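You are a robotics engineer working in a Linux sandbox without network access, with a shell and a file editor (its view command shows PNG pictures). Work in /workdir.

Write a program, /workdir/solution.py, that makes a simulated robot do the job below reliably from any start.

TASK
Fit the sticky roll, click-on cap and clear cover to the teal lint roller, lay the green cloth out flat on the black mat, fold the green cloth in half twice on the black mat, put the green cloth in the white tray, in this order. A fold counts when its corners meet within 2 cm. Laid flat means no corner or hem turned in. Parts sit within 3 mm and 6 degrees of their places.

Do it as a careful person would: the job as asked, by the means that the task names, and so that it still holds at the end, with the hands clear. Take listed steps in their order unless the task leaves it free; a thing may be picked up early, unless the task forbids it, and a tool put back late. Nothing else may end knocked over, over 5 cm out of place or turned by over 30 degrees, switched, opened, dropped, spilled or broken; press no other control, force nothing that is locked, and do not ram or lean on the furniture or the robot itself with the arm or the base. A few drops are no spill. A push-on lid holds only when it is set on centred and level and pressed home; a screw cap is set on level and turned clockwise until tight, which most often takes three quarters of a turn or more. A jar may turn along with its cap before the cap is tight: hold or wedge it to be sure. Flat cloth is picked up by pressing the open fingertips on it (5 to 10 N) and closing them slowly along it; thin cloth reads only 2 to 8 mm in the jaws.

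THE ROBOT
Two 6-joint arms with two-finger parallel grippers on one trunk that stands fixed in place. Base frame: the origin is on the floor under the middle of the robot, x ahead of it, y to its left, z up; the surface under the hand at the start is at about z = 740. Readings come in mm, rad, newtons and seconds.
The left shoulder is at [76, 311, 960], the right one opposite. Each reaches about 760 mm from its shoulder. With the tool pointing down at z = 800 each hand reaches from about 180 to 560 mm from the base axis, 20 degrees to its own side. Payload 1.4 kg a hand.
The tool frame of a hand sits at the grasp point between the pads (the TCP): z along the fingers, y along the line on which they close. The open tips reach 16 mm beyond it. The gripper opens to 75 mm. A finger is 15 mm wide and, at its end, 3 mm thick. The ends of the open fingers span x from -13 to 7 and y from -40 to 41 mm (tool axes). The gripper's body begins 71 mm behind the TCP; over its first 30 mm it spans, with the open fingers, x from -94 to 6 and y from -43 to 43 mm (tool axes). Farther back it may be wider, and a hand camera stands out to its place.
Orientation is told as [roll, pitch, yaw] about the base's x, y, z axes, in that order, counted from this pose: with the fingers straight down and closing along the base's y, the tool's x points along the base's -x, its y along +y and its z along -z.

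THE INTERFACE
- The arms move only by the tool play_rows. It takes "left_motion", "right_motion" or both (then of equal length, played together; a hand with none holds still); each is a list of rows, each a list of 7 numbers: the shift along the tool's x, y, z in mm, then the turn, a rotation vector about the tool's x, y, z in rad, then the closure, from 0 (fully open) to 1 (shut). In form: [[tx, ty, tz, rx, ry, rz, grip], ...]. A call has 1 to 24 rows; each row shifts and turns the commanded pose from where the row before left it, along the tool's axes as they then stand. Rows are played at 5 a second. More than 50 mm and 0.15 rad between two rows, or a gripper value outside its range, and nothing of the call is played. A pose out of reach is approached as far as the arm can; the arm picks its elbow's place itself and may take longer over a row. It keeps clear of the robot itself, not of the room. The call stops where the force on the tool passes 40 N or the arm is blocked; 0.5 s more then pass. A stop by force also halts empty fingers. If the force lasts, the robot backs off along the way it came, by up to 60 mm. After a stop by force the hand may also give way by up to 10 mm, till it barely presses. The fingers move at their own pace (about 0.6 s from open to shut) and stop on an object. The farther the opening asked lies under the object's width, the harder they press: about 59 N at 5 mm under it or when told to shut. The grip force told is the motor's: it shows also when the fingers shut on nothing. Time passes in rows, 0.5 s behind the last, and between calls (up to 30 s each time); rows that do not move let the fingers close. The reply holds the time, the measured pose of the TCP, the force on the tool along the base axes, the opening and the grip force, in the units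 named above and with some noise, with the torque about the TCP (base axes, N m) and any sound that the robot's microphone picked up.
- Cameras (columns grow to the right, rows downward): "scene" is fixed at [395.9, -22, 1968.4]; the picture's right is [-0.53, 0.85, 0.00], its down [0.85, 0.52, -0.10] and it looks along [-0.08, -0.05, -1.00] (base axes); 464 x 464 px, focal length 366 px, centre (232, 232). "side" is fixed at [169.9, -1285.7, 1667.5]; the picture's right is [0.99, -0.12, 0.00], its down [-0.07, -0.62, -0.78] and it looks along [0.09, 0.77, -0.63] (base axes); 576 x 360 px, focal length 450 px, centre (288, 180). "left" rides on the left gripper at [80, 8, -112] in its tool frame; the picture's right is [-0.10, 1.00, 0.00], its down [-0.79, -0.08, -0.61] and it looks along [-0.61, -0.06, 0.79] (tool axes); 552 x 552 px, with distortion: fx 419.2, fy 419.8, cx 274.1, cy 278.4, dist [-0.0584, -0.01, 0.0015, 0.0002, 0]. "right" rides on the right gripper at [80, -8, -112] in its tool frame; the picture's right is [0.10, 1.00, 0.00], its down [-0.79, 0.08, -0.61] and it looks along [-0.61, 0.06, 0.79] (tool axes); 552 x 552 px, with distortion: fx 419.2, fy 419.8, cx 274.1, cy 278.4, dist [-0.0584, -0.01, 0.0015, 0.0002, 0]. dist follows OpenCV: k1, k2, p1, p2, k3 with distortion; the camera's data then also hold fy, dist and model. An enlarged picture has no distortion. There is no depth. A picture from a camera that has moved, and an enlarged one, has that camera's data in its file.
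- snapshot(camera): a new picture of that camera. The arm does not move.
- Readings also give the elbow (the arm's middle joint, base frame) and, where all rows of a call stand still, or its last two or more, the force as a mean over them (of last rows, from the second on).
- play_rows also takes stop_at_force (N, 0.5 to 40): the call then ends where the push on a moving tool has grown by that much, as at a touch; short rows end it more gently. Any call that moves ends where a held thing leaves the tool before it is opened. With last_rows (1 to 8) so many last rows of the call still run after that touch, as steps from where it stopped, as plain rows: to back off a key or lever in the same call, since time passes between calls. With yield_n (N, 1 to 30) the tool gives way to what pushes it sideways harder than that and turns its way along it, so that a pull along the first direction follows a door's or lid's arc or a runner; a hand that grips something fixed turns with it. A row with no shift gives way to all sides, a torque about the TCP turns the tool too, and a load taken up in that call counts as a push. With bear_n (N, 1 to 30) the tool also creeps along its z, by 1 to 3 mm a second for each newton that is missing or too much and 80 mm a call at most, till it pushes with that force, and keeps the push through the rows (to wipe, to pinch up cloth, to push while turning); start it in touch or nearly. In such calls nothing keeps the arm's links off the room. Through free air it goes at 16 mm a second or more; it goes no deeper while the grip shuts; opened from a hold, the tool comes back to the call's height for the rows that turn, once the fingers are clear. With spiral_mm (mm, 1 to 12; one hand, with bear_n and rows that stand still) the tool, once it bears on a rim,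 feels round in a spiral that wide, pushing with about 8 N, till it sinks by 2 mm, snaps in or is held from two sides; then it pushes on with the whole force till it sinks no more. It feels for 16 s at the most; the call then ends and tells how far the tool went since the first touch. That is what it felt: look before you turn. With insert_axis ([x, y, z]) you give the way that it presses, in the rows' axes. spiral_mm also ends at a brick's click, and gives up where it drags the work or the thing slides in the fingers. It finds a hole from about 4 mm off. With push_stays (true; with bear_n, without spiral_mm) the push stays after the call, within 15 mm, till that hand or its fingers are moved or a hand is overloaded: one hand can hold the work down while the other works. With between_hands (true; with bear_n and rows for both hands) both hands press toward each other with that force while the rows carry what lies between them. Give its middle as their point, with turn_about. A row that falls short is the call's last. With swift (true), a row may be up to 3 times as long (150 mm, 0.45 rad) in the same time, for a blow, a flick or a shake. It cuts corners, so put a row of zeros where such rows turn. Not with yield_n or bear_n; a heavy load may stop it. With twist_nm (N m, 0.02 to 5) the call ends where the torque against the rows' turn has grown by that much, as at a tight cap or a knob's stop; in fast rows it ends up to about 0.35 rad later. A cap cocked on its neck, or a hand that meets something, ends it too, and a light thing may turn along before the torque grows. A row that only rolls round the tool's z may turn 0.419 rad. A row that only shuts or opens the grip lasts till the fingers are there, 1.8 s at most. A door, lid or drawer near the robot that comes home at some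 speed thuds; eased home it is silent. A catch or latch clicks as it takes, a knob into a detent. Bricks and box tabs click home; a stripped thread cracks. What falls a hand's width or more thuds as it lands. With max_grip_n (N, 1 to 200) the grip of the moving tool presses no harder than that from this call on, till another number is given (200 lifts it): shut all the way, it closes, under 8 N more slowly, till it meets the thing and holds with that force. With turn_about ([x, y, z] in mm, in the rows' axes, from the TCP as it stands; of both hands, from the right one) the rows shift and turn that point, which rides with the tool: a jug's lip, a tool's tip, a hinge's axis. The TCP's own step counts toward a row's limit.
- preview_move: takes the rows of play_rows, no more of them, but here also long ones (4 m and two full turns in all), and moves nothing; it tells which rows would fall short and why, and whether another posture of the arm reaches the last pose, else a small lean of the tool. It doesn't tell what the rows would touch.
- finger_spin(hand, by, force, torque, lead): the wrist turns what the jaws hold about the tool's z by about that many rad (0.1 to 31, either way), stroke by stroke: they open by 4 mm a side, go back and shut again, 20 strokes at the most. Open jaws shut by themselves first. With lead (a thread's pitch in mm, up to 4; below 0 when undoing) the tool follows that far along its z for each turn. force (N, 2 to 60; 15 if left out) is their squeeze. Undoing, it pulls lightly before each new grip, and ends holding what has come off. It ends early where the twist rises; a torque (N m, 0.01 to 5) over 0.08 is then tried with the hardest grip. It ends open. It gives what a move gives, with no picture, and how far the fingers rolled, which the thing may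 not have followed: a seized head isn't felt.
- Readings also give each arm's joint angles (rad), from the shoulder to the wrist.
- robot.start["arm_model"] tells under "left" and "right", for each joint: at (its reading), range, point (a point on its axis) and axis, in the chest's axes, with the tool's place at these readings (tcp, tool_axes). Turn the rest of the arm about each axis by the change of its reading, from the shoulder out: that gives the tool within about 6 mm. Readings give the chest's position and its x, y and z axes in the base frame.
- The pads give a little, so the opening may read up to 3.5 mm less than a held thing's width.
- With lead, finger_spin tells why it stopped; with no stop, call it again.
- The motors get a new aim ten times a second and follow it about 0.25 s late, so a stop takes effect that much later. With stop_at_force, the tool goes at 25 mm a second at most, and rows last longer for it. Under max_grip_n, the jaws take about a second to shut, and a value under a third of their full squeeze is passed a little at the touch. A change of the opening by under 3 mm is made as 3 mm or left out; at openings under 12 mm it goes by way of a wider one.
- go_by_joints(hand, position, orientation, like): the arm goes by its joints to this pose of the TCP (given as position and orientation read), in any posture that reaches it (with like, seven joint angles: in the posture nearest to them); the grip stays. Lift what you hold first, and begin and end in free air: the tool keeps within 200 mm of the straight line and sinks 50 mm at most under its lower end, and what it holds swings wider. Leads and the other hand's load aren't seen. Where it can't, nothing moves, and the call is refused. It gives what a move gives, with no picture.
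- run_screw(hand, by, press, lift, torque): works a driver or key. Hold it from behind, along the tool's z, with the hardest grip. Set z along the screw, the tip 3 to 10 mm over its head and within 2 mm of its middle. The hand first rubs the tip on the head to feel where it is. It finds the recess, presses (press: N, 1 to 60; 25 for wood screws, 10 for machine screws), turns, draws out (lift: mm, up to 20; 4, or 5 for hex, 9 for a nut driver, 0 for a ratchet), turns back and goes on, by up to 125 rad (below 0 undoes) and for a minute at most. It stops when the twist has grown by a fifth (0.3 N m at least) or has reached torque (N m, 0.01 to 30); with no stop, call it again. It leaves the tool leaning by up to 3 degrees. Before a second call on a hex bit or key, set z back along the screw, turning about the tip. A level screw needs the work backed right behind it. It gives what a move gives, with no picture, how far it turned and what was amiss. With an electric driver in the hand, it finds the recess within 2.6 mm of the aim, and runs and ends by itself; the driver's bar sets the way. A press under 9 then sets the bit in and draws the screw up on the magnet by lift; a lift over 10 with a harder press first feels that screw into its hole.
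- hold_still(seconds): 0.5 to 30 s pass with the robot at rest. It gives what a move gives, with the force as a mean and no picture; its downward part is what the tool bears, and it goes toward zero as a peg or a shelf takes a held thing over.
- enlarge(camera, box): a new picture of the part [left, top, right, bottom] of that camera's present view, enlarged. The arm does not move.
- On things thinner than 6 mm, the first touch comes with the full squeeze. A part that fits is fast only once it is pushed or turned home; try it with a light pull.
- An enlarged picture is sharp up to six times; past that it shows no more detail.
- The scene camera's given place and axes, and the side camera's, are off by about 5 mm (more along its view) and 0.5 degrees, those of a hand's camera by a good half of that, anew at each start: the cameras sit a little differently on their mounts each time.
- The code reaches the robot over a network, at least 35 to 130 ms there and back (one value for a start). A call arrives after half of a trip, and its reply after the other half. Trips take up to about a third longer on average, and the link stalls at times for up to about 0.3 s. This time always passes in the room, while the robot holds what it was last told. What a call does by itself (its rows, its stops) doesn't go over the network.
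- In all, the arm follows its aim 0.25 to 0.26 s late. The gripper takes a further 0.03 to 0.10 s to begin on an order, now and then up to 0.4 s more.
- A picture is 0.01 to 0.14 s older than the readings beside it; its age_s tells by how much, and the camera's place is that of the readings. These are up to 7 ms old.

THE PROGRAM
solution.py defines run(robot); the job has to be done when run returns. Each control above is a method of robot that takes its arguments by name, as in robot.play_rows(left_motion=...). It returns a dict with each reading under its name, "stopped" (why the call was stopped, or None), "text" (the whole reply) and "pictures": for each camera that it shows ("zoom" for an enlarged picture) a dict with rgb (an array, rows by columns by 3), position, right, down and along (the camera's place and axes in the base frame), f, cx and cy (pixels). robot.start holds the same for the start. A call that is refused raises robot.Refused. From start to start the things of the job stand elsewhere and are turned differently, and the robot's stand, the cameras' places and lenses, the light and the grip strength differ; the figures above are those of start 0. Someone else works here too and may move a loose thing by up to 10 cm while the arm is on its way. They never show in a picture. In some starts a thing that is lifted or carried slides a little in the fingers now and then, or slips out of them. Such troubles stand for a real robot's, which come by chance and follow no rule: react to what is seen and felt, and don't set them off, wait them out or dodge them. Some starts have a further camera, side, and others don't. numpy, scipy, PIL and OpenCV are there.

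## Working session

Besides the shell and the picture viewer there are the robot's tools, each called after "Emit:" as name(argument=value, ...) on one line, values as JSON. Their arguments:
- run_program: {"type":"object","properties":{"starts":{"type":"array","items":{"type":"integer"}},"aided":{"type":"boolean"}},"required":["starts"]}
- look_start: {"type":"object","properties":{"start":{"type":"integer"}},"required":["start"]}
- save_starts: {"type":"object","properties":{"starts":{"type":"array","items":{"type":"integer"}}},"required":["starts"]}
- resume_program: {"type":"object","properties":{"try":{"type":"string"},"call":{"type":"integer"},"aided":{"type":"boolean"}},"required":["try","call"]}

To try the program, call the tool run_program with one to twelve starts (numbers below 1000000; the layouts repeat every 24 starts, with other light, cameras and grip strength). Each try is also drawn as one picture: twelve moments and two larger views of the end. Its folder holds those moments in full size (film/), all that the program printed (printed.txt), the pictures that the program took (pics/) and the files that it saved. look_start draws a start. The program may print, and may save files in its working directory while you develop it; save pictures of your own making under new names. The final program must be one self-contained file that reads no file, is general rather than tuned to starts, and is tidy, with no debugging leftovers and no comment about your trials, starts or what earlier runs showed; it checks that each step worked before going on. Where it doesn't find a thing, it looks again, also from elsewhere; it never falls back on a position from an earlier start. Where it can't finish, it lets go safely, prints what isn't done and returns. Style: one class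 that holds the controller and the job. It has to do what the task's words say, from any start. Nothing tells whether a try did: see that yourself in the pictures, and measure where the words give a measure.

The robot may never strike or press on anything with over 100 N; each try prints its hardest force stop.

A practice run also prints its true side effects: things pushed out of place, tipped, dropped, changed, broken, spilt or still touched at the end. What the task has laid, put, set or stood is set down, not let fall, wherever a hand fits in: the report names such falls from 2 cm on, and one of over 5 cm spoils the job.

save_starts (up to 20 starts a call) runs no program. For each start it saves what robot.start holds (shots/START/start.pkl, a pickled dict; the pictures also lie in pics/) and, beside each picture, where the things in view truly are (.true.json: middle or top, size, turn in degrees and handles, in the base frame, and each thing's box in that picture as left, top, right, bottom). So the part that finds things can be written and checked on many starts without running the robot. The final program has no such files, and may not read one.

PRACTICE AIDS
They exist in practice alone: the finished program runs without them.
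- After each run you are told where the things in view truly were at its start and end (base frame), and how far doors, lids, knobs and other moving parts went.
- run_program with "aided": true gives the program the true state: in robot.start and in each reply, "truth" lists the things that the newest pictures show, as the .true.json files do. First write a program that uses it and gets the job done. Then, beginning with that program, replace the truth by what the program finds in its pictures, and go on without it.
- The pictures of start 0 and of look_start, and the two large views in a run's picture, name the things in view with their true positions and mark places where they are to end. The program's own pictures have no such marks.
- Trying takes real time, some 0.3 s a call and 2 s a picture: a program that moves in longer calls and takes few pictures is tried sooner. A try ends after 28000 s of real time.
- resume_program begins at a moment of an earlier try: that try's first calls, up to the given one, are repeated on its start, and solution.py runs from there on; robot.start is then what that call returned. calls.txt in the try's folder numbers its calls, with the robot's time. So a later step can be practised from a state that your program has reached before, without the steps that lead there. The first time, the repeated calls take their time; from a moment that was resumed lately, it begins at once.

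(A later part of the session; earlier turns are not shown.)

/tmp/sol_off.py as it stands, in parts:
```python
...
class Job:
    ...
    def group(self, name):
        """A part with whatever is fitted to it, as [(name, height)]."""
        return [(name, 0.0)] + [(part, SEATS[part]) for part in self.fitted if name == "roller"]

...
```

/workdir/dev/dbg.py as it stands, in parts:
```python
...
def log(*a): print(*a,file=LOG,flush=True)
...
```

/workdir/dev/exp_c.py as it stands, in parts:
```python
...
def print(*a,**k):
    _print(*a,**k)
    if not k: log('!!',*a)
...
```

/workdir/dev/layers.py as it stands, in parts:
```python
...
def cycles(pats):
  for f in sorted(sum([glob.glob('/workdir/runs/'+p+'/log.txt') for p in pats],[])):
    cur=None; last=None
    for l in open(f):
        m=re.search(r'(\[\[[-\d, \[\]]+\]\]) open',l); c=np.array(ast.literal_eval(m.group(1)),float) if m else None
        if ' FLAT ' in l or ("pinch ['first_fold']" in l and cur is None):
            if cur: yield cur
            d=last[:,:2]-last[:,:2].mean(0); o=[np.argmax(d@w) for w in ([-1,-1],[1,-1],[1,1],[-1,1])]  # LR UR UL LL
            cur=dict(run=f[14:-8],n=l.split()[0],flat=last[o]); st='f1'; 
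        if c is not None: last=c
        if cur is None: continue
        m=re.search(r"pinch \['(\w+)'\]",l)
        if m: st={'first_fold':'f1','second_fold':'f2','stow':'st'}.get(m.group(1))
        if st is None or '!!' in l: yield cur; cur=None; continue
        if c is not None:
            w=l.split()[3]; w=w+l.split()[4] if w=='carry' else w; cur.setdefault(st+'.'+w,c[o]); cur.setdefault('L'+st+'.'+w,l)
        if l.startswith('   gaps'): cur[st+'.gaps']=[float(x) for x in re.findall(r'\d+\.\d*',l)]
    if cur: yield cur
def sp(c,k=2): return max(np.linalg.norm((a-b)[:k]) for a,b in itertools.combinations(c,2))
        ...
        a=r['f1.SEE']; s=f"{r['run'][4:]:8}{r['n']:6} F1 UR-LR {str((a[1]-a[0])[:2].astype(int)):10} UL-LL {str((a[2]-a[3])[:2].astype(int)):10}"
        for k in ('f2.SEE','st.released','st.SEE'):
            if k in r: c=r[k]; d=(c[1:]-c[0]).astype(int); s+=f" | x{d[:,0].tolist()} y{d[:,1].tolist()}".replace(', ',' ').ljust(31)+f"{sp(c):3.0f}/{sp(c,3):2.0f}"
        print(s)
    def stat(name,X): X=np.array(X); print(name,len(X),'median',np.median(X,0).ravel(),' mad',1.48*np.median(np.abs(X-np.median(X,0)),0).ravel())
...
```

```bash
cd /workdir; sed -i "s/cur\[st+'.gaps'\]=.*/cur[st+'.gaps']=[float(x) for x in re.findall(r'\\\\d+\\\\.\\\\d*',l.split(']')[0])]/" dev/layers.py; python3 - <<'E'
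s=open('/workdir/dev/layers.py').read()
s=s.replace('''f"{sp(c):3.0f}/{sp(c,3):2.0f}"''','''f"{sp(c):3.0f}/{sp(c,3):2.0f} m{r.get(k[:2]+'.gaps',[-1])[0]:2.0f}"''').replace("('f2.SEE','st.released','st.SEE'):\n            if k","('f2.SEE','st.SEE'):\n            if k").replace(''':10}"\n''',''':10} m{np.round(r.get('f1.gaps',[])).astype(int)}".ljust(60)\n''')
s=s.replace("if st is None or '!!' in l: yield cur; cur=None; continue","if st is None or '!!' in l: cur['end']=l[:70].strip() if st else ''; yield cur; cur=None; continue").replace("        print(s)","        print(s,r.get('end','')[16:])")
open('/workdir/dev/layers.py','w').write(s)
E
python3 dev/layers.py '082*' | cut -c1-230; grep -h -A1 "MISS" runs/082*/log.txt | cut -c1-260
```

```text
start15 #215   F1 UR-LR [-1 -5]    UL-LL [-14  -8]  m[20  7] | x[-1 -11 1] y[-5 -5 2]       14/16 m16  the tray is out of reach
start15 #346   F1 UR-LR [ 7 -7]    UL-LL [ 1 -8]    m[10 12] | x[7 9 5] y[-5 -5 1]          10/13 m12 | x[8 7 1] y[-5 -3 4]          11/16 m11 
start15 #493   F1 UR-LR [ 2 -5]    UL-LL [-2 -6]    m[3 7]   | x[2 5 4] y[-4 -5 1]           7/13 m 8 | x[5 7 3] y[-8 -7 -1]         10/13 m11 
start15 #733   F1 UR-LR [ 4 -3]    UL-LL [ 6 -8]    m[4 7]   | x[4 4 2] y[-2 -3 5]           8/13 m 9 | x[7 7 -1] y[-6 -5 4]         13/15 m12 
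start15 #883   F1 UR-LR [ 5 -5]    UL-LL [-1 -8]    m[10  8] | x[4 2 -3] y[-5 -1 6]         13/13 m12 | x[1 -1 -12] y[-1 2 14]       20/20 m19 
start16 #289   F1 UR-LR [-2  0]    UL-LL [-10  -9]  m[17  5] | x[-2 -7 1] y[0 -1 5]         10/16 m12 | x[-13 -22 -22] y[2 4 14]     26/29 m12 
start16 #439   F1 UR-LR [ 8 -7]    UL-LL [-1 -5]    m[ 7 13] | x[7 12 8] y[-6 -8 1]         14/16 m16 | x[12 10 3] y[-9 -7 2]        15/16 m13 
start16 #638   F1 UR-LR [ 2 -3]    UL-LL [ 0 -6]    m[7 6]   | x[1 5 3] y[-3 -6 2]           8/15 m10 | x[8 10 3] y[-9 -11 -2]       15/16 m13 
start16 #822   F1 UR-LR [ 1 -6]    UL-LL [-7 -8]    m[8 8]   | x[1 -2 7] y[-5 -2 3]         10/14 m 8 | x[5 3 4] y[-10 -7 2]         12/16 m 9 
start16 #1078  F1 UR-LR [5 1]      UL-LL [ 8 -8]    m[10  2] | x[3 3 -6] y[1 -3 4]          11/13 m16 | x[1 0 -12] y[4 -2 12]        18/21 m20 
start19 #331   F1 UR-LR [-8 -5]    UL-LL [-16 -18]  m[]       the cloth is not neatly folded
start19 #425   F1 UR-LR [ 2 -5]    UL-LL [-2 -9]    m[10 10] | x[2 6 14] y[-4 62 90]        95/96 m70  the corners of the cloth lie 70 mm apart
start19 #522   F1 UR-LR [-1  1]    UL-LL [ 0 -8]    m[ 6 12] | x[-1 -4 -1] y[1 -1 4]         6/17 m12 | x[-6 -9 -9] y[6 3 8]         12/18 m 3 
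start19 #702   F1 UR-LR [ 0 -5]    UL-LL [-1 -8]    m[ 7 12] | x[0 6 5] y[-4 -4 2]           8/12 m11 | x[1 3 5] y[-4 -1 2]           7/12 m 3 
start19 #868   F1 UR-LR [ 4 -4]    UL-LL [-11 -18]  m[22 22]  the corners of the cloth lie 22 mm apart
start20 #257   F1 UR-LR [-1 -2]    UL-LL [-1 -9]    m[10 16] | x[-3 3 5] y[-3 -4 0]          9/12 m16 | x[5 9 12] y[-8 -6 -2]        12/16 m 4 
start20 #411   F1 UR-LR [-6 -1]    UL-LL [-3 -6]    m[ 6 11] | x[-6 -6 -4] y[-1 2 11]       12/16 m10 | x[-14 -15 -18] y[0 1 9]      20/22 m10  the fingers missed the cloth
start20 #592   F1 UR-LR [2 3]      UL-LL [ -6 -13]  m[15 11] | x[3 8 12] y[-3 -17 -15]      19/24 m19 | x[-15 -15 -16] y[9 -9 -5]    18/19 m-1  the cloth is not neatly folded
start20 #740   F1 UR-LR [-4  1]    UL-LL [-8 -7]    m[13  8] | x[-4 -13 -5] y[1 5 11]       14/17 m10 | x[-12 -20 -16] y[6 4 6]      20/20 m 2 
start20 #875   F1 UR-LR [12 -5]    UL-LL [-5 -7]    m[10 15] | x[8 -2 -5] y[-3 -4 4]        15/16 m19 | x[10 -4 -6] y[-10 -5 1]      19/20 m 7 
F1 UR-LR,UL-LL 20 median [ 2.  -4.5 -2.  -8. ]  mad [4.4 2.2 4.4 1.5]
f2.pinch UR-LR, UL-LL, LL-LR 18 median [  2.   -3.    5.  -11.   -2.5   7.   32.  305.5   0. ]  mad [4.4 3.  3.  4.4 3.7 7.4 9.6 5.2 3. ]
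f2.carry5 UR-LR, UL-LL, LL-LR 18 median [  1.  -3.   5. -13.  -9.  15.  27.  94.  18.]  mad [ 3.7  3.   1.5  5.9  4.4  8.9 11.8  4.4  4.4]
f2.smoothed UR-LR, UL-LL, LL-LR 18 median [ 1.  -3.   4.  -0.5 -7.  -3.5  2.5  4.  12. ]  mad [3.7 3.  1.5 6.7 1.5 5.2 7.4 3.  3. ]
f2.SEE UR-LR, UL-LL, LL-LR 18 median [ 1.5 -3.   3.5 -0.5 -6.5 -4.   2.5  3.5 11.5]  mad [3.7 3.  0.7 5.9 2.2 3.7 5.9 3.  1.5]
st.pinch UR-LR, UL-LL, LL-LR 16 median [ 0.   0.   8.5 -1.  -6.5 -7.5  1.   5.  24. ]  mad [3.  5.2 8.9 3.  3.  6.7 6.7 5.9 7.4]
st.carry4 UR-LR, UL-LL, LL-LR 16 median [-2.   0.   8.5  0.  -6.5 -7.  -2.5  3.5 24. ]  mad [3.7 5.9 8.9 2.2 3.  6.7 5.9 5.2 8.9]
st.carry8 UR-LR, UL-LL, LL-LR 16 median [-1.  -0.5  9.  -1.  -7.  -8.   0.   3.5 24. ]  mad [3.7 5.2 6.7 3.  3.  7.4 5.2 5.2 8.9]
st.released UR-LR, UL-LL, LL-LR 16 median [ 1.  -4.   8.5  2.  -7.  -5.   0.   4.5 19.5]  mad [9.6 5.9 6.7 5.2 2.2 2.2 9.6 5.9 8.1]
st.SEE UR-LR, UL-LL, LL-LR 16 median [ 3.  -4.5  3.   2.5 -7.5 -5.  -3.5  3.  11. ]  mad [ 7.4  6.7  1.5  5.9  3.   1.5 11.8  6.7  3. ]
f2-f1 change 18 median [0. 0. 2. 0.]  mad [0.  1.5 2.2 0. ]
st-f2 change rel LR 16 median [ 1.   0.  -2.5  0.  -4.5 -0.5]  mad [5.9 5.9 6.7 3.  5.9 4.4]
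#926 t=1824 r=2341  MISS draw_out [('left', 0.0, 0, ([376, -10, 744], [-3, -1, 13]), [385, -1, 743], [-44, 4])] [[386, 62, 754], [355, -18, 742], [372, -27, 751], [367, 22, 749]] open 0.26 top 782
!! Trying again: the fingers missed the cloth
--
#236 t=359 r=321  MISS lay_out [('left', 3.1, 0, ([437, 210, 741], [1, 0, 1]), [436, 211, 742], [-69, 4]), ('right', 0.0, 0, ([563, -51, 762], [-2, -1, 0]), [563, -50, 764], [113, 13])] [[564, -66, 742], [260, -162, 742], [355, 134, 742], [431, 222, 743]] open
!! Trying again: the fingers missed the cloth
--
#501 t=860 r=984  MISS draw_out [('right', 0.0, 0, ([414, -529, 749], [-3, 2, 20]), [420, -531, 749], [-33, 27])] [[328, -571, 763], [326, -578, 755], [324, -579, 752], [335, -576, 748]] open 0.24 top 779
!! Trying again: the fingers missed the cloth
```

```bash
cd /workdir && cat > dev/st.py <<'E'
import sys; sys.path.insert(0,'dev')
import layers,re,ast,glob,numpy as np
from layers import *
for f in sorted(sum([glob.glob('/workdir/runs/'+p+'/log.txt') for p in sys.argv[1:]],[])):
    L=open(f).read().split('\n'); S=None
    for k,l in enumerate(L):
        m=re.search(r'(\[\[[-\d, \[\]]+\]\]) open',l); c=np.array(ast.literal_eval(m.group(1)),float) if m else None
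        if "pinch ['stow']" in l: o=np.argsort(last[:,2]); S=[last[o]]; head=f[18:-8]+' '+l.split()[0]+' w'+re.search(r"'r', ([\d.]+)",l).group(1)
        if c is None: continue
        last=c
        if S is not None:
            S.append(c[o])
            if ' SEE ' in l:
                print(head.ljust(22),' | '.join(' '.join('%3d'%v for v in (x[0]-x[1:].mean(0))[:2]) + ' %2d/%2d'%(sp(x),sp(x,3)) for x in S[:-1])); S=None
E
echo "L1-others: before, pinch, carry4, carry8, released, pats"; python3 dev/st.py '082*' '061*'
```

```text
L1-others: before, pinch, carry4, carry8, released, pats
start0 #265 w11.0       -2  -3  8/15 |  -4   0 12/15 |  -3   0 11/16 |  -4   0 11/15 |   0   3  8/14 |   1   2  8/10
start0 #405 w7.6        -8  11 28/30 |  -2   1 15/28 |   1   0 15/26 |   0   0 15/26 |  -7  20 26/29 |  -7  21 27/28
start0 #553 w6.8        -3   7 15/16 |  -1   2  5/32 |   2   1  5/32 |  -1   3  6/32 |  -4   7 15/17 |  -4   7 14/15
start0 #726 w9.9         3   1  8/13 |   7  -4 10/19 |   7  -5 12/18 |   7  -4 11/18 |  -1   1 10/16 |  -1   2 11/12
start0 #994 w8.7         1  -3 19/20 |  -1  -2 12/15 |   0  -2 13/15 |  -1  -2 12/15 |  12  -7 22/29 |  13  -8 25/27
start14 #285 w10.1      -3   1 10/13 |  -3   2 16/20 |  -2   3 15/20 |  -3   2 14/21 |   2   0 12/15 |   3  -1 16/18
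start14 #410 w9.8       -4   0 12/14 |  -8   6 12/25 |  -6   5 13/26 |  -7   5 12/26 |  -2   0 17/21 |  -5   1 23/23
start14 #619 w9.0       -1  -2  8/15 |  -7   0 11/27 |  -2  -1  8/30 |  -6   1 10/30 |   1  -4 15/27 |   4  -4 17/18
start14 #858 w9.0        4  -1 18/18 |   0   4 13/15 |   1   3 12/14 |   0   4 12/15 |   7  -2 16/29 |  11  -5 24/25
start14 #993 w7.0      -10   3 26/26 |  -4   1  7/22 |  -3   2  7/21 |  -5   2  7/21 |   8  -2 23/23 |   7  -2 27/27
start18 #299 w9.4       -6  -3 18/18 |   0  -7 11/18 |   2  -7 11/19 |   0  -6 10/18 |   9  -8 24/27 |  11  -9 29/29
start18 #416 w7.5       -1  -2 15/17 |  -4   0 17/39 |  -1   0 16/39 |  -3   0 16/38 |  -1  -8 14/32 |   0  -7 12/18
start18 #599 w10.1       1   5 10/14 |   3   2  7/25 |   7   1 11/25 |   3   1  7/25 |   5  10 18/28 |   4  10 16/19
start18 #805 w6.6        5  10 19/21 |   4   9 15/25 |   8   8 16/25 |   6   9 16/23 |   3  11 16/20 |   2  11 16/17
start18 #972 w8.6       -7  14 22/23 |   3   5 13/32 |   8   4 17/34 |   3   5 14/34 |  12   4 20/22 |  12   4 20/20
start19 #397 w8.4       -3  10 21/21 |   1   4 13/22 |   4   5 15/28 |   3   4 14/28 |   1   6 15/28 |   1   8 18/18
start19 #534 w8.0       -2 -19 29/29 | -14  -8 24/31 | -14  -9 25/30 | -13 -10 24/30 |  -6 -14 22/23 |  -5 -14 23/23
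start21 #358 w9.1        1   1  7/11 |   7  -4 11/18 |  11  -5 18/27 |   9  -5 14/27 |   0   4 12/20 |   1   4 14/14
start21 #645 w7.4       -9   4 30/30 |  -7  -6 20/37 |  -3 -10 21/39 |  -5  -9 21/42 | -10   3 22/27 | -10   5 23/24
start21 #989 w8.2       -8  10 21/24 |  -2   1 14/25 |   3  -3 13/25 |  -1  -1 14/25 |   7   1 15/16 |   7   1 14/15
start5 #301 w8.0        -5  -3 16/16 |  -9  -2 15/20 |  -7  -1 13/22 |  -8   2 12/22 |   0  -3 11/30 |  -4  -1 12/29
start5 #592 w9.6        -4   4 10/13 |   2  -7 13/37 |   5  -8 13/45 |  -1  -3 12/46 | -15  16 23/29 | -13  17 24/24
start5 #822 w6.8        -7  -2 30/30 |  -2  -1 10/16 |  -2  -1 11/17 |  -3  -1 10/16 | -10  -5 29/31 | -11  -1 33/33
start5 #957 w10.0       -4   0 12/12 |   1  -9 19/29 |   0  -4 14/29 |  -8   3 15/29 | -13  13 22/25 | -12  14 23/23
start5 #1277 w8.4      -10   4 26/29 |  -7   2 23/25 |  -6   1 23/26 |  -6   1 24/24 |  -6   0 22/22 |  -6   0 22/22
start15 #400 w10.1      -7   3 10/13 | -10   5 15/26 | -11   5 15/26 | -11   6 16/26 |  -4   0 10/15 |  -5   0 11/15 |  -5   1 12/15 |  -5   1 11/15
start15 #549 w10.1      -3   2  7/12 |  10  -7 17/32 |   4   2 11/34 |   2   0 11/34 |  -5   4 10/24 |  -6   5 10/14 |  -6   5 10/13 |  -5   5  9/12
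start15 #788 w9.9       -3   0  8/13 |   4  -6 13/30 |  11  -4 17/41 |   7  -6 15/38 |  -5   1 11/22 |  -5   2 12/18 |  -4   2 13/15 |  -4   2 12/15
start15 #936 w9.7       -1   0 13/13 |  -1  -2  7/17 |  -1  -3  7/17 |  -1  -2  7/17 |   2  -5 13/14 |   3  -3 14/15 |   3  -4 18/18 |   4  -5 19/19
start16 #347 w8.3        2  -1 10/15 |   1  -7 10/36 |   4  -7 11/36 |   1  -5  8/35 |  18  -8 27/35 |  18  -8 26/31 |  18  -6 25/29 |  19  -6 26/28
start16 #491 w10.9      -9   4 14/15 | -10   9 17/21 | -10   8 17/24 | -11   8 16/22 |  -8   2 13/15 |  -8   2 13/15 |  -8   4 14/15 |  -8   4 15/16
start16 #689 w9.1       -3   2  8/15 |   0  -2 12/22 |   0  -1 12/22 |  -2   0 11/22 |  -6   4 11/25 |  -7   7 14/20 |  -6   8 15/17 |  -7   7 14/16
start16 #876 w8.3       -2   1 10/14 |  -1  -1 13/26 |   1  -2 14/26 |  -1  -1 13/26 |  -4   1 10/29 |  -5   1  9/30 |  -4   4 11/18 |  -4   5 12/15
start16 #1134 w7.5       0   0 11/13 |  -1   0 11/20 |   0   0 12/21 |  -1   0 11/20 |   2  -5 15/22 |   2  -5 17/20 |   3  -4 18/20 |   3  -4 18/21
start19 #578 w8.8        2  -1  5/16 |   5  -7 12/36 |   8  -5 12/35 |   6  -6 12/36 |   7  -7 13/24 |   8  -7 13/21 |   7  -6 12/17 |   8  -5 12/17
start19 #757 w9.1       -3   2  7/12 |  -9   1 15/35 |  -7   2 12/36 |  -9   2 14/34 |  -3   1  7/19 |  -2   0  7/14 |  -2   1  6/12 |  -3   1  7/12
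start20 #313 w10.6      -1   2  8/12 |  -5   0 11/20 |  -3  -2  9/21 |  -4  -2 11/21 |  -8   4 11/16 |  -8   4 11/16 |  -8   5 11/15 |  -8   5 12/15
start20 #465 w8.4        5  -4 12/16 |   0  -1 12/23 |   0   0 12/24 |   0   0 12/23 |  13  -3 15/20 |  15  -3 19/22 |  15  -3 20/22 |  15  -3 20/22
start20 #646 w10.0      -7  11 19/24 |  -1   3 11/28 |   2   1 11/28 |   0   2 11/28 |   6   6 19/23 |  15   0 18/22 |  15   2 17/19 |  15   1 18/19
start20 #795 w6.6        7  -5 13/17 |   1   0  9/31 |   4   0  8/31 |   1   1  8/30 |  17  -6 20/32 |  17  -5 20/26 |  16  -5 21/21 |  16  -5 20/20
start20 #926 w8.2        0   1 14/15 |   0   4  9/14 |   1   4 10/15 |   0   3 10/15 |  -2   4 13/16 |   0   3 16/18 |   0   4 18/19 |   0   4 19/20
```

```bash
cd /workdir; ls; ls src dev | head -150; wc -l src/*
```

```text
__pycache__
build.sh
dev
pics
runs
shots
solution.py
src
start0
dev:
acts.py
bak1
bak2
bak3
brief.sh
cache
cal1.py
cal2.py
cal3.py
cal4.py
cal5.py
cal6.npy
cal6.py
cal7.py
chro.py
cl_view.py
clk.py
clkit.py
const.py
dbg.py
det.pkl
det.py
det2.py
det3.py
dry.py
e1.py
e10.py
e11.py
e12.py
e13.py
e14.py
e15.py
e2.py
e3.py
e4.py
e5.py
e6.py
e7.py
e8.py
e9.py
exp_a.py
exp_asm1.py
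exp_c.py
exp_cal.py
exp_cal2.py
exp_cl1.py
exp_cl2.py
exp_data.py
exp_id.py
exp_trim.py
exp_zone.py
f1.py
fallen.py
fdata.py
feat.py
final_v1.py
final_v2.py
fing.py
fit1.py
folds.py
foldset.py
foldview.py
gaps.py
hem.py
hem2.py
hv.py
hv2.py
hv3.py
hv4.py
hv5.py
id.py
kin.py
ksim.py
lag.py
last.py
layers.py
m0.png
m1.png
m_f2.py
m_s3.py
m_st.py
mk.sh
mkset.py
mont.py
o1.py
o2.py
off.py
old_e_cloth.py
ov.py
pol.py
sd.py
seq.py
set.pkl
st.py
stow.py
sv.py
t.png
t1.png
tile.py
tq.py
tr.py
tr_asm.py
tr_cl.py
tt.py
u.py
wall.py
x.py

src:
a_head.py
b_parts.py
b_shape.py
c_ctrl.py
d_roller.py
e_cloth.py
y_job.py
z_run.py
   370 src/a_head.py
   288 src/b_parts.py
   205 src/b_shape.py
   436 src/c_ctrl.py
   455 src/d_roller.py
   431 src/e_cloth.py
    50 src/y_job.py
     4 src/z_run.py
  2239 total
```

```bash
cd /workdir; cat src/a_head.py; cat src/y_job.py; cat src/z_run.py
```

```text
"""Assembles a lint roller, then spreads, folds and stows a cloth with two soft arms.

Lengths are in mm, angles in rad, poses are 4 x 4 matrices in the base frame.
"""
import itertools

import cv2
import numpy as np
from scipy import ndimage, optimize
from scipy.spatial.distance import cdist, pdist
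from scipy.spatial.transform import Rotation

deg = np.radians
UP = np.array([0.0, 0.0, 1.0])
HANDS = ("left", "right")
SIDE = {"left": 1.0, "right": -1.0}
OTHER = {"left": "right", "right": "left"}

# The arms. Joint order: base, shoulder, elbow, wrist pitch, wrist yaw, roll.
TOOL_DOWN = np.diag([-1.0, 1.0, -1.0])
TOOL_AHEAD = np.array([[0.0, 0.0, 1.0], [0.0, 1.0, 0.0], [-1.0, 0.0, 0.0]])
LINKS = np.array([[20.0, 0, 0], [0, 0, 264.0], [245.0, 0, 60.0], [74.0, 0, 0]])
WRIST_TO_TCP = np.array([44.0, 0.0, 166.3])
JOINT_LOW = np.array([-2.4, -0.55, -1.10, -1.47, -1.45, -1.98])
JOINT_HIGH = np.array([2.4, 2.0, 1.40, 1.47, 1.45, 1.98])
STIFFNESS = np.array([75e3, 75e3, 75e3, 17e3, 17e3, 17e3])  # N mm per rad
FRICTION_LAG = deg([0.25, 0.72, 0.42, 0.35, 0.30, 0.32])
MOTOR_PLAY = deg([0.16, 0.05, 0.01, 0.02, 0.06, 0.04])  # the link trails the motor
WEIGHT_PLAY = deg([0.0, 0.05, 0.0, 0.13, 0.08, 0.07])  # the link hangs on one flank of its gears
FLEX = deg([0.0, 0.05, 0.0, 0.25, 0.36, 0.0])  # per N m
OPENING = 75.0
TIP = 16.0
PINCH_FORCE, PAT_FORCE = 11.5, 8.0  # N, as asked of the motors; their friction takes a part
GENTLE_GRIP, FIRM_GRIP = 10.0, 28.0  # N
NO_LOAD = np.zeros((0, 4))

# Straight pieces of a finger's outline as its camera sees it: two ends and the way outward,
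# each as (x, distance from the pad's face, z).
FINGER_EDGES = np.array([
    [[4.6, 0.4, 16.0], [4.6, 1.2, 16.0], [1, 0, 1]],
    [[4.0, 4.7, 12.0], [5.0, 7.4, -8.0], [0, 1, 0]],
    [[6.0, 10.1, -19.0], [6.0, 19.8, -42.0], [0, 1, 0]],
    [[-2.9, 0.0, 14.5], [-7.0, 0.0, 11.0], [0, -1, 0]],
    [[-15.9, 0.0, 1.0], [-37.2, 0.0, -32.0], [0, -1, 0]]])

TABLE = 740.0
MAT_SIZE = np.array([440.0, 490.0])
CLOTH_SIDE = 315.0
PINCH, INSET = 40.0, 14.0  # from which opening, and how far inside its edges, one layer is pinched
WIDE_PINCH, WIDE_INSET = 66.0, 23.0  # the same for two layers
CREASE = 4.0  # the length of cloth that a pinch takes up for good
STAGGER = 5.0  # the first fold ends so far to the right, as the inner layer comes out longer in the second
MEETING = np.linspace(13.0, 17.0, 14)  # for each attempt: corners that look farther apart are folded anew
SPRING = 58.0  # about how far beyond the fingertips a folded end of two layers comes to lie
RETRY_SLOPES = (0.0, 0.04, -0.03)  # how much lower the outer fingertip goes after each pinch that missed
# Distance ahead and height of the fingertips as they lay the hanging cloth down. The way is flat
# where the lower hem touches, so that the hem trails and is not tucked under.
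LAYING = ((380, 335), (380, 300), (355, 290), (330, 280), (305, 270), (280, 255), (250, 230), (35, 17), (0, 5))
STROKE = ((0.0, 0.75), (0.45, 0.6), (0.7, 0.3), (0.75, 0.0))  # the way over a flap, in shares of its length
FINE = 4  # points of a joint path between two stations
SQUARE = np.array([[-1.0, -1.0], [1.0, -1.0], [1.0, 1.0], [-1.0, 1.0]])
TRAY_SIDE, TRAY_FLOOR, TRAY_RIM = 212.0, 4.0, 25.0
TABLE_LOW, TABLE_HIGH = np.array([-240.0, -560.0]), np.array([450.0, 900.0])  # from the mat's middle


class Trouble(Exception):
    """A step of the job could not be done."""


SETBACKS = (Trouble, ValueError, IndexError, cv2.error)  # the others come of pictures that make no sense


# ---------------------------------------------------------------- geometry

def unit(vectors):
    vectors = np.asarray(vectors, float)
    return vectors / np.maximum(np.linalg.norm(vectors, axis=-1, keepdims=True), 1e-9)


def turn(axis, angle):
    """Rotation matrices about the x, y or z axis (0, 1, 2)."""
    angle = np.asarray(angle, float)
    i, j = (axis + 1) % 3, (axis + 2) % 3
    matrix = np.zeros(angle.shape + (3, 3))
    matrix[..., axis, axis] = 1.0
    matrix[..., i, i] = matrix[..., j, j] = np.cos(angle)
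    matrix[..., j, i] = np.sin(angle)
    matrix[..., i, j] = -np.sin(angle)
    return matrix


def make_pose(position, rotation):
    position, rotation = np.asarray(position, float), np.asarray(rotation, float)
    pose = np.zeros(np.broadcast_shapes(position.shape[:-1], rotation.shape[:-2]) + (4, 4))
    pose[..., :3, :3], pose[..., :3, 3], pose[..., 3, 3] = rotation, position, 1.0
    return pose


def small_pose(shift_and_turn):
    return make_pose(shift_and_turn[..., :3], Rotation.from_rotvec(shift_and_turn[..., 3:]).as_matrix())


def tool_pose(position, yaw, tilt, roll=0.0):
    """The tool at a point, its fingers leaning by `tilt` from straight down toward `yaw`."""
    return make_pose(position, turn(2, yaw) @ turn(1, -np.asarray(tilt)) @ turn(0, roll) @ TOOL_DOWN)


def shifted(pose, shift):
    return make_pose(pose[..., :3, 3] + shift, pose[..., :3, :3])


def backed(pose, distance):
    """A tool pose drawn back along the fingers."""
    return shifted(pose, -distance * pose[..., :3, 2])


def transform(pose, points):
    return np.asarray(points, float) @ np.swapaxes(pose[..., :3, :3], -1, -2) + pose[..., None, :3, 3]


def rotation_between(start, end):
    """The rotation vector from one pose to another, in the axes of the first."""
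    return Rotation.from_matrix(start[:3, :3].T @ end[:3, :3]).as_rotvec()


def blend(start, end, fractions):
    """Poses on the straight way between two poses."""
    fractions = np.asarray(fractions, float)[:, None]
    turns = Rotation.from_rotvec(fractions * rotation_between(start, end)).as_matrix()
    return make_pose(start[:3, 3] + fractions * (end[:3, 3] - start[:3, 3]), start[:3, :3] @ turns)


def along_polyline(corners, fractions):
    """Points at given fractions of each side of an open polyline, with the sides' directions."""
    sides = np.diff(corners, axis=0)
    points = corners[:-1, None] + np.asarray(fractions)[None, :, None] * sides[:, None]
    return points.reshape(-1, corners.shape[1]), np.repeat(unit(sides), len(fractions), axis=0)


def resampled(path, count):
    """A path with so many points, spread evenly over those that it has."""
    places = np.linspace(0, len(path) - 1, count)
    return np.column_stack([np.interp(places, np.arange(len(path)), column) for column in np.transpose(path)])


def robust_fit(misfits, start, rounds=4, soft=1.5):
    """Parameters that make the misfits small, outliers aside; each is expected to be 0 +- 1."""
    values, identity = np.array(start, float), np.eye(len(start))
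    for _ in range(rounds):
        base = misfits(values)
        slopes = np.column_stack([(misfits(values + 1e-3 * step) - base) / 1e-3 for step in identity])
        change = np.zeros(len(values))
        for _ in range(6):
            weighted = slopes.T / (1.0 + ((base + slopes @ change) / soft) ** 2)
            change = -np.linalg.solve(weighted @ slopes + identity, weighted @ base + values)
        values = values + change
    return values


# ---------------------------------------------------------------- kinematics

def arm_base(hand):
    return np.array([60.0, 300.0 * SIDE[hand], 960.0])


def bearing(hand, place):
    """The direction in which an arm reaches for a place."""
    away = np.asarray(place)[..., :2] - arm_base(hand)[:2]
    return np.arctan2(away[..., 1], away[..., 0])


def arm_chain(hand, joints):
    """Tool pose, the places of base, shoulder, elbow, wrist pitch and wrist, and the joint axes."""
    joints = np.asarray(joints, float)
    swing = turn(2, joints[..., 0])
    pitches = np.cumsum(joints[..., 1:4], axis=-1)
    frames = [swing] + [swing @ turn(1, pitches[..., i]) for i in range(3)]
    places = [np.broadcast_to(arm_base(hand), joints.shape[:-1] + (3,))]
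    for frame, link in zip(frames, LINKS):
        places.append(places[-1] + frame @ link)
    rotation = frames[3] @ turn(2, joints[..., 4]) @ turn(0, joints[..., 5]) @ TOOL_AHEAD
    axes = [swing[..., 2]] + [swing[..., 1]] * 3 + [frames[3][..., 2], rotation[..., 2]]
    pose = make_pose(places[4] + rotation @ WRIST_TO_TCP, rotation)
    return pose, np.stack(places, axis=-2), np.stack(axes, axis=-2)


def forward(hand, joints):
    return arm_chain(hand, joints)[0]


def inverse(hand, pose):
    """Joint angles for tool poses; a pose out of reach gives a stretched elbow."""
    rotation = pose[..., :3, :3]
    wrist = pose[..., :3, 3] - rotation @ WRIST_TO_TCP - arm_base(hand)
    swing = np.arctan2(wrist[..., 1], wrist[..., 0])
    local = turn(2, -swing) @ rotation @ TOOL_AHEAD.T
    pitch = np.arctan2(-local[..., 2, 0], local[..., 0, 0])
    yaw = np.arcsin(np.clip(local[..., 1, 0], -1, 1))
    roll = np.arctan2(-local[..., 1, 2], local[..., 1, 1])
    out = np.hypot(wrist[..., 0], wrist[..., 1]) - LINKS[0, 0] - LINKS[3, 0] * np.cos(pitch)
    high = wrist[..., 2] + LINKS[3, 0] * np.sin(pitch)
    upper, fore = np.linalg.norm(LINKS[1:3], axis=1)
    bend = np.arccos(np.clip((out ** 2 + high ** 2 - upper ** 2 - fore ** 2) / (2 * upper * fore), -1, 1))
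    shoulder = np.arctan2(out, high) - np.arctan2(fore * np.sin(bend), upper + fore * np.cos(bend))
    elbow = bend - np.arctan2(LINKS[2, 0], LINKS[2, 2])
    return np.stack([swing, shoulder, elbow, pitch - shoulder - elbow, yaw, roll], axis=-1)


def jacobian(hand, joints):
    """Shift of the TCP for each radian of each joint, one row a joint."""
    pose, places, axes = arm_chain(hand, joints)
    return np.cross(axes, pose[..., None, :3, 3] - places[..., [0, 1, 2, 3, 4, 4], :])


def sag(hand, joints):
    """How far the arm's weight turns each link away from its motor."""
    pose, places, axes = arm_chain(hand, joints)
    masses = [(places[..., 1:3, :].mean(axis=-2), 1.2, 1), (places[..., 2:4, :].mean(axis=-2), 1.0, 2),
              (places[..., 4, :], 0.85, 3), (transform(pose, [[-40, 0, -90]])[..., 0, :], 0.7, 5)]
    torques = np.zeros(axes.shape[:-1])
    for centre, mass, last in masses:
        levers = centre[..., None, :] - places[..., [0, 1, 2, 3, 4, 4], :]
        torques += np.sum(np.cross(levers, -0.00981 * mass * UP) * axes, axis=-1) * (np.arange(6) <= last)
    return FLEX * torques + WEIGHT_PLAY * np.tanh(torques / 0.05)


def base_error(hand, shift_and_turn):
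    """The motion that takes an arm from its nominal place to its true one."""
    base = arm_base(hand)
    return shifted(small_pose(shift_and_turn), base) @ make_pose(-base, np.eye(3))


def hand_spheres(width):
    """The gripper with its camera as spheres (x, y, z, radius) in the tool frame."""
    spheres = [(80, 0, -114, 22), (55, 0, -117, 11), (30, 0, -119, 9), (5, 0, -121, 9),
               (-44, 0, -115, 35), (-44, 0, -150, 35), (-44, 0, -185, 35), (-86, 0, -105, 18)]
    spheres += [(x, y, -86, 15) for x in (-8, -35, -62, -82) for y in (-31, 0, 31)]
    for z, thick, xs in ((12, 4, (2, -4)), (0, 8, (2, -12)), (-15, 12, (0, -16, -30)),
                         (-32, 18, (-3, -25, -48)), (-50, 24, (-6, -30, -55, -80)),
                         (-68, 26, (-7, -35, -62, -82))):
        spheres += [(x, side * (width + thick) / 2, z, thick / 2) for x in xs for side in (-1, 1)]
    return np.array(spheres, float)


def arm_spheres(hand, joints, in_hand):
    """Centres and radii of spheres that cover the arm and those given in the tool frame."""
    pose, places, axes = arm_chain(hand, joints)
    shoulder, elbow, pitch, wrist = (places[..., i, :] for i in range(1, 5))
    links = [(wrist + 62 * axes[..., 4, :], 42), (pitch, 42), (elbow, 52)]
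    links += [(elbow + (pitch - elbow) * t, 42) for t in (0.2, 0.4, 0.6, 0.8)]
    links += [(shoulder + (elbow - shoulder) * t, 40) for t in (0.4, 0.7)]
    centres = np.concatenate([transform(pose, in_hand[:, :3]),
                              np.stack([centre for centre, _ in links], axis=-2)], axis=-2)
    return centres, np.concatenate([in_hand[:, 3], [radius for _, radius in links]])


# ---------------------------------------------------------------- pictures

def camera_pose(picture):
    axes = np.column_stack([picture["right"], picture["down"], picture["along"]])
    return make_pose(picture["position"], Rotation.from_matrix(axes).as_matrix())


def project(view, points, pose=None):
    """Pixel places of points; those behind the camera come out far off the picture."""
    pose = view["pose"] if pose is None else pose
    local = (np.asarray(points, float) - pose[:3, 3]) @ pose[:3, :3]
    depth = local[..., 2:]
    return np.where(depth > 5.0, view["f"] * local[..., :2] / np.maximum(depth, 5.0) + view["centre"], -1e4)


def rays(view, pixels):
    flat = (np.asarray(pixels, float) - view["centre"]) / view["f"]
    return unit(np.concatenate([flat, np.ones(flat.shape[:-1] + (1,))], axis=-1) @ view["pose"][:3, :3].T)


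def at_height(view, pixels, z):
    """The points at height z that are seen at these pixels."""
    origin, directions = view["pose"][:3, 3], rays(view, pixels)
    return origin + directions * (np.asarray(z)[..., None] - origin[2]) / np.minimum(directions[..., 2:], -1e-3)


def sample(image, pixels, outside=np.nan):
    return ndimage.map_coordinates(image, [pixels[..., 1] - 0.5, pixels[..., 0] - 0.5], order=1, cval=outside)


def brightness(view, blur=1.0):
    return ndimage.gaussian_filter(np.log(view["rgb"].astype(np.float32).mean(axis=2) + 8.0), blur)


def plan_image(view, low, high, z, step):
    """The picture drawn on the level plane at height z; rows run along x, columns along y."""
    xs, ys = np.arange(low[0], high[0], step), np.arange(low[1], high[1], step)
    grid = np.stack(np.broadcast_arrays(xs[:, None], ys[None, :], z), axis=-1)
    pixels = (project(view, grid) - 0.5).astype(np.float32)
    return cv2.remap(view["rgb"], pixels[..., 0], pixels[..., 1], cv2.INTER_LINEAR)


def outward_normals(view, points, tangents, outward):
    """Pixel places of outline points, and the outline's outward normals in the picture."""
    pixels = project(view, points)
    along = unit(project(view, points + 0.2 * tangents) - pixels)
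    normals = np.column_stack([-along[:, 1], along[:, 0]])
    facing = np.sum((project(view, points + 0.2 * outward) - pixels) * normals, axis=1)
    return pixels, normals * np.where(facing < 0, -1.0, 1.0)[:, None]


def rising_edges(image, pixels, normals, reach, least, share=0.0):
    """The first rise of `image` along each normal that has a share of the steepest one there.

    Returns the places of the rises and which of them were found.
    """
    steps = np.arange(-reach, reach + 0.25, 0.5)
    profile = sample(image, pixels[:, None] + steps[None, :, None] * normals[:, None])
    rise = np.nan_to_num(profile[:, 4:] - profile[:, :-4], nan=-1.0)
    columns, rows = np.arange(rise.shape[1]), np.arange(len(rise))
    first = (rise > np.maximum(least, share * rise.max(axis=1, keepdims=True))).argmax(axis=1)[:, None]
    peak = np.where((columns >= first) & (columns < first + 10), rise, -1.0).argmax(axis=1)
    inner = np.clip(peak, 1, len(columns) - 2)
    before, top, after = (rise[rows, inner + k] for k in (-1, 0, 1))
    found = (top > least) & (peak == inner) & (before > 0) & (after > 0)
    fine = np.clip((before - after) / (2 * np.minimum(before - 2 * top + after, -1e-6)), -1, 1)
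    return pixels + (steps[inner + 2] + 0.5 * fine)[:, None] * normals, found


def finger_outline(width):
    """Points on the outline of both fingers in the tool frame, with tangents and outward ways."""
    parts = []
    for mirror in ([1, -1, 1], [1, 1, 1]):
        for edge in FINGER_EDGES:
            points, tangents = along_polyline((edge[:2] + [0, width / 2, 0]) * mirror, np.linspace(0, 1, 4))
            parts.append((points, tangents, np.tile(edge[2] * mirror, (len(points), 1))))
    return [np.concatenate(column) for column in zip(*parts)]


def mat_outline(mat, count=40):
    """Points on the edge of a mat given as (x, y, yaw), with tangents and outward ways."""
    square = np.array([[-1, -1, 0], [1, -1, 0], [1, 1, 0], [-1, 1, 0], [-1, -1, 0]]) * np.append(MAT_SIZE / 2, 0)
    corners = square @ turn(2, mat[2]).T + [mat[0], mat[1], TABLE]
    points, tangents = along_polyline(corners, np.linspace(0.02, 0.98, count))
    return points, tangents, np.cross(tangents, UP)


def gripper_mask(view, width):
    """The pixels of a hand camera's picture that its own gripper may cover."""
    mask = np.zeros(view["rgb"].shape[:2], np.uint8)
    finger = np.array([[8, -2, 19], [8, 7, 19], [-13, -2, 11], [8, 11, -12], [-50, -2, -45],
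                       [8, -2, -72], [8, 28, -50], [8, 28, -75]]) + [0, width / 2, 0]
    body = np.array([[x, y, z] for x in (-60, 8) for y in (-70, 70) for z in (-63, -105)])
    for solid in (finger, finger * [1, -1, 1], body):
        outline = cv2.convexHull(project(view, solid, view["mount"]).astype(np.int32))
        cv2.fillConvexPoly(mask, outline, 1)
    return mask


def in_sight(mask, pixels, border=4):
    """Which pixels lie in the picture and off the mask."""
    height, width = mask.shape
    inside = np.all((pixels > border) & (pixels < [width - border, height - border]), axis=-1)
    index = np.where(inside[..., None], pixels, 0).astype(int)
    return inside & (mask[index[..., 1], index[..., 0]] == 0)


def blobs(mask, least):
    """The connected patches of a mask that have at least so many pixels, largest first."""
    _, labels, stats, _ = cv2.connectedComponentsWithStats(mask.astype(np.uint8))
    order = np.argsort(-stats[1:, cv2.CC_STAT_AREA]) + 1
    return [labels == label for label in order if stats[label, cv2.CC_STAT_AREA] >= least]



    # ------------------------------------------------------------ the whole job

    def see_mat(self):
        for view in self.table_views():
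            self.mat = self.find_mat(view)
            if self.mat is not None:
                return
        raise Trouble("the mat is not to be seen")

    def prepare(self):
        """Find the mat and the things about it, and calibrate arms and cameras."""
        for _ in range(3):
            try:
                self.obstacles = {"unseen": [(550.0, 0.0, 900.0, TABLE + 195.0)]}
                for hand in HANDS:
                    self.take_up(hand)
                self.see_mat()
                tallest = max((part_height(name) for name in self.survey()), default=0.0)
                self.obstacles["unseen"] = [(self.mat[0] + 130.0, self.mat[1] + 480.0, 230.0, TABLE + tallest)]
                self.calibrate()
                return self.forget("unseen")
            except SETBACKS as setback:
                print("Trying again:", setback)
        raise Trouble("the robot could not find its way about the table")

    def come_to_rest(self):
        """Set down whatever is still held, and take the hands clear."""
        self.withdraw()
        if self.held:
            self.set_down()
        self.put_cloth_down()
        self.park()

    def work(self):
        """Do the steps in their order; stop at one that can't be done, and tell what is left."""
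        steps = [(self.prepare, "finding the way about the table"),
                 (self.assemble, "fitting roll, cap and cover to the lint roller"),
                 (self.tidy_cloth, "laying the cloth flat, folding it twice and putting it in the tray")]
        try:
            while steps:
                steps[0][0]()
                steps.pop(0)
        except SETBACKS + (self.robot.Refused,) as setback:
            print("Giving up:", setback)
        try:
            self.come_to_rest()
        except SETBACKS as setback:
            print("The hands could not be taken clear:", setback)
        print("Not done: " + "; ".join(name for _, name in steps) if steps else "The job is done.")


def run(robot):
    Job(robot).work()
```

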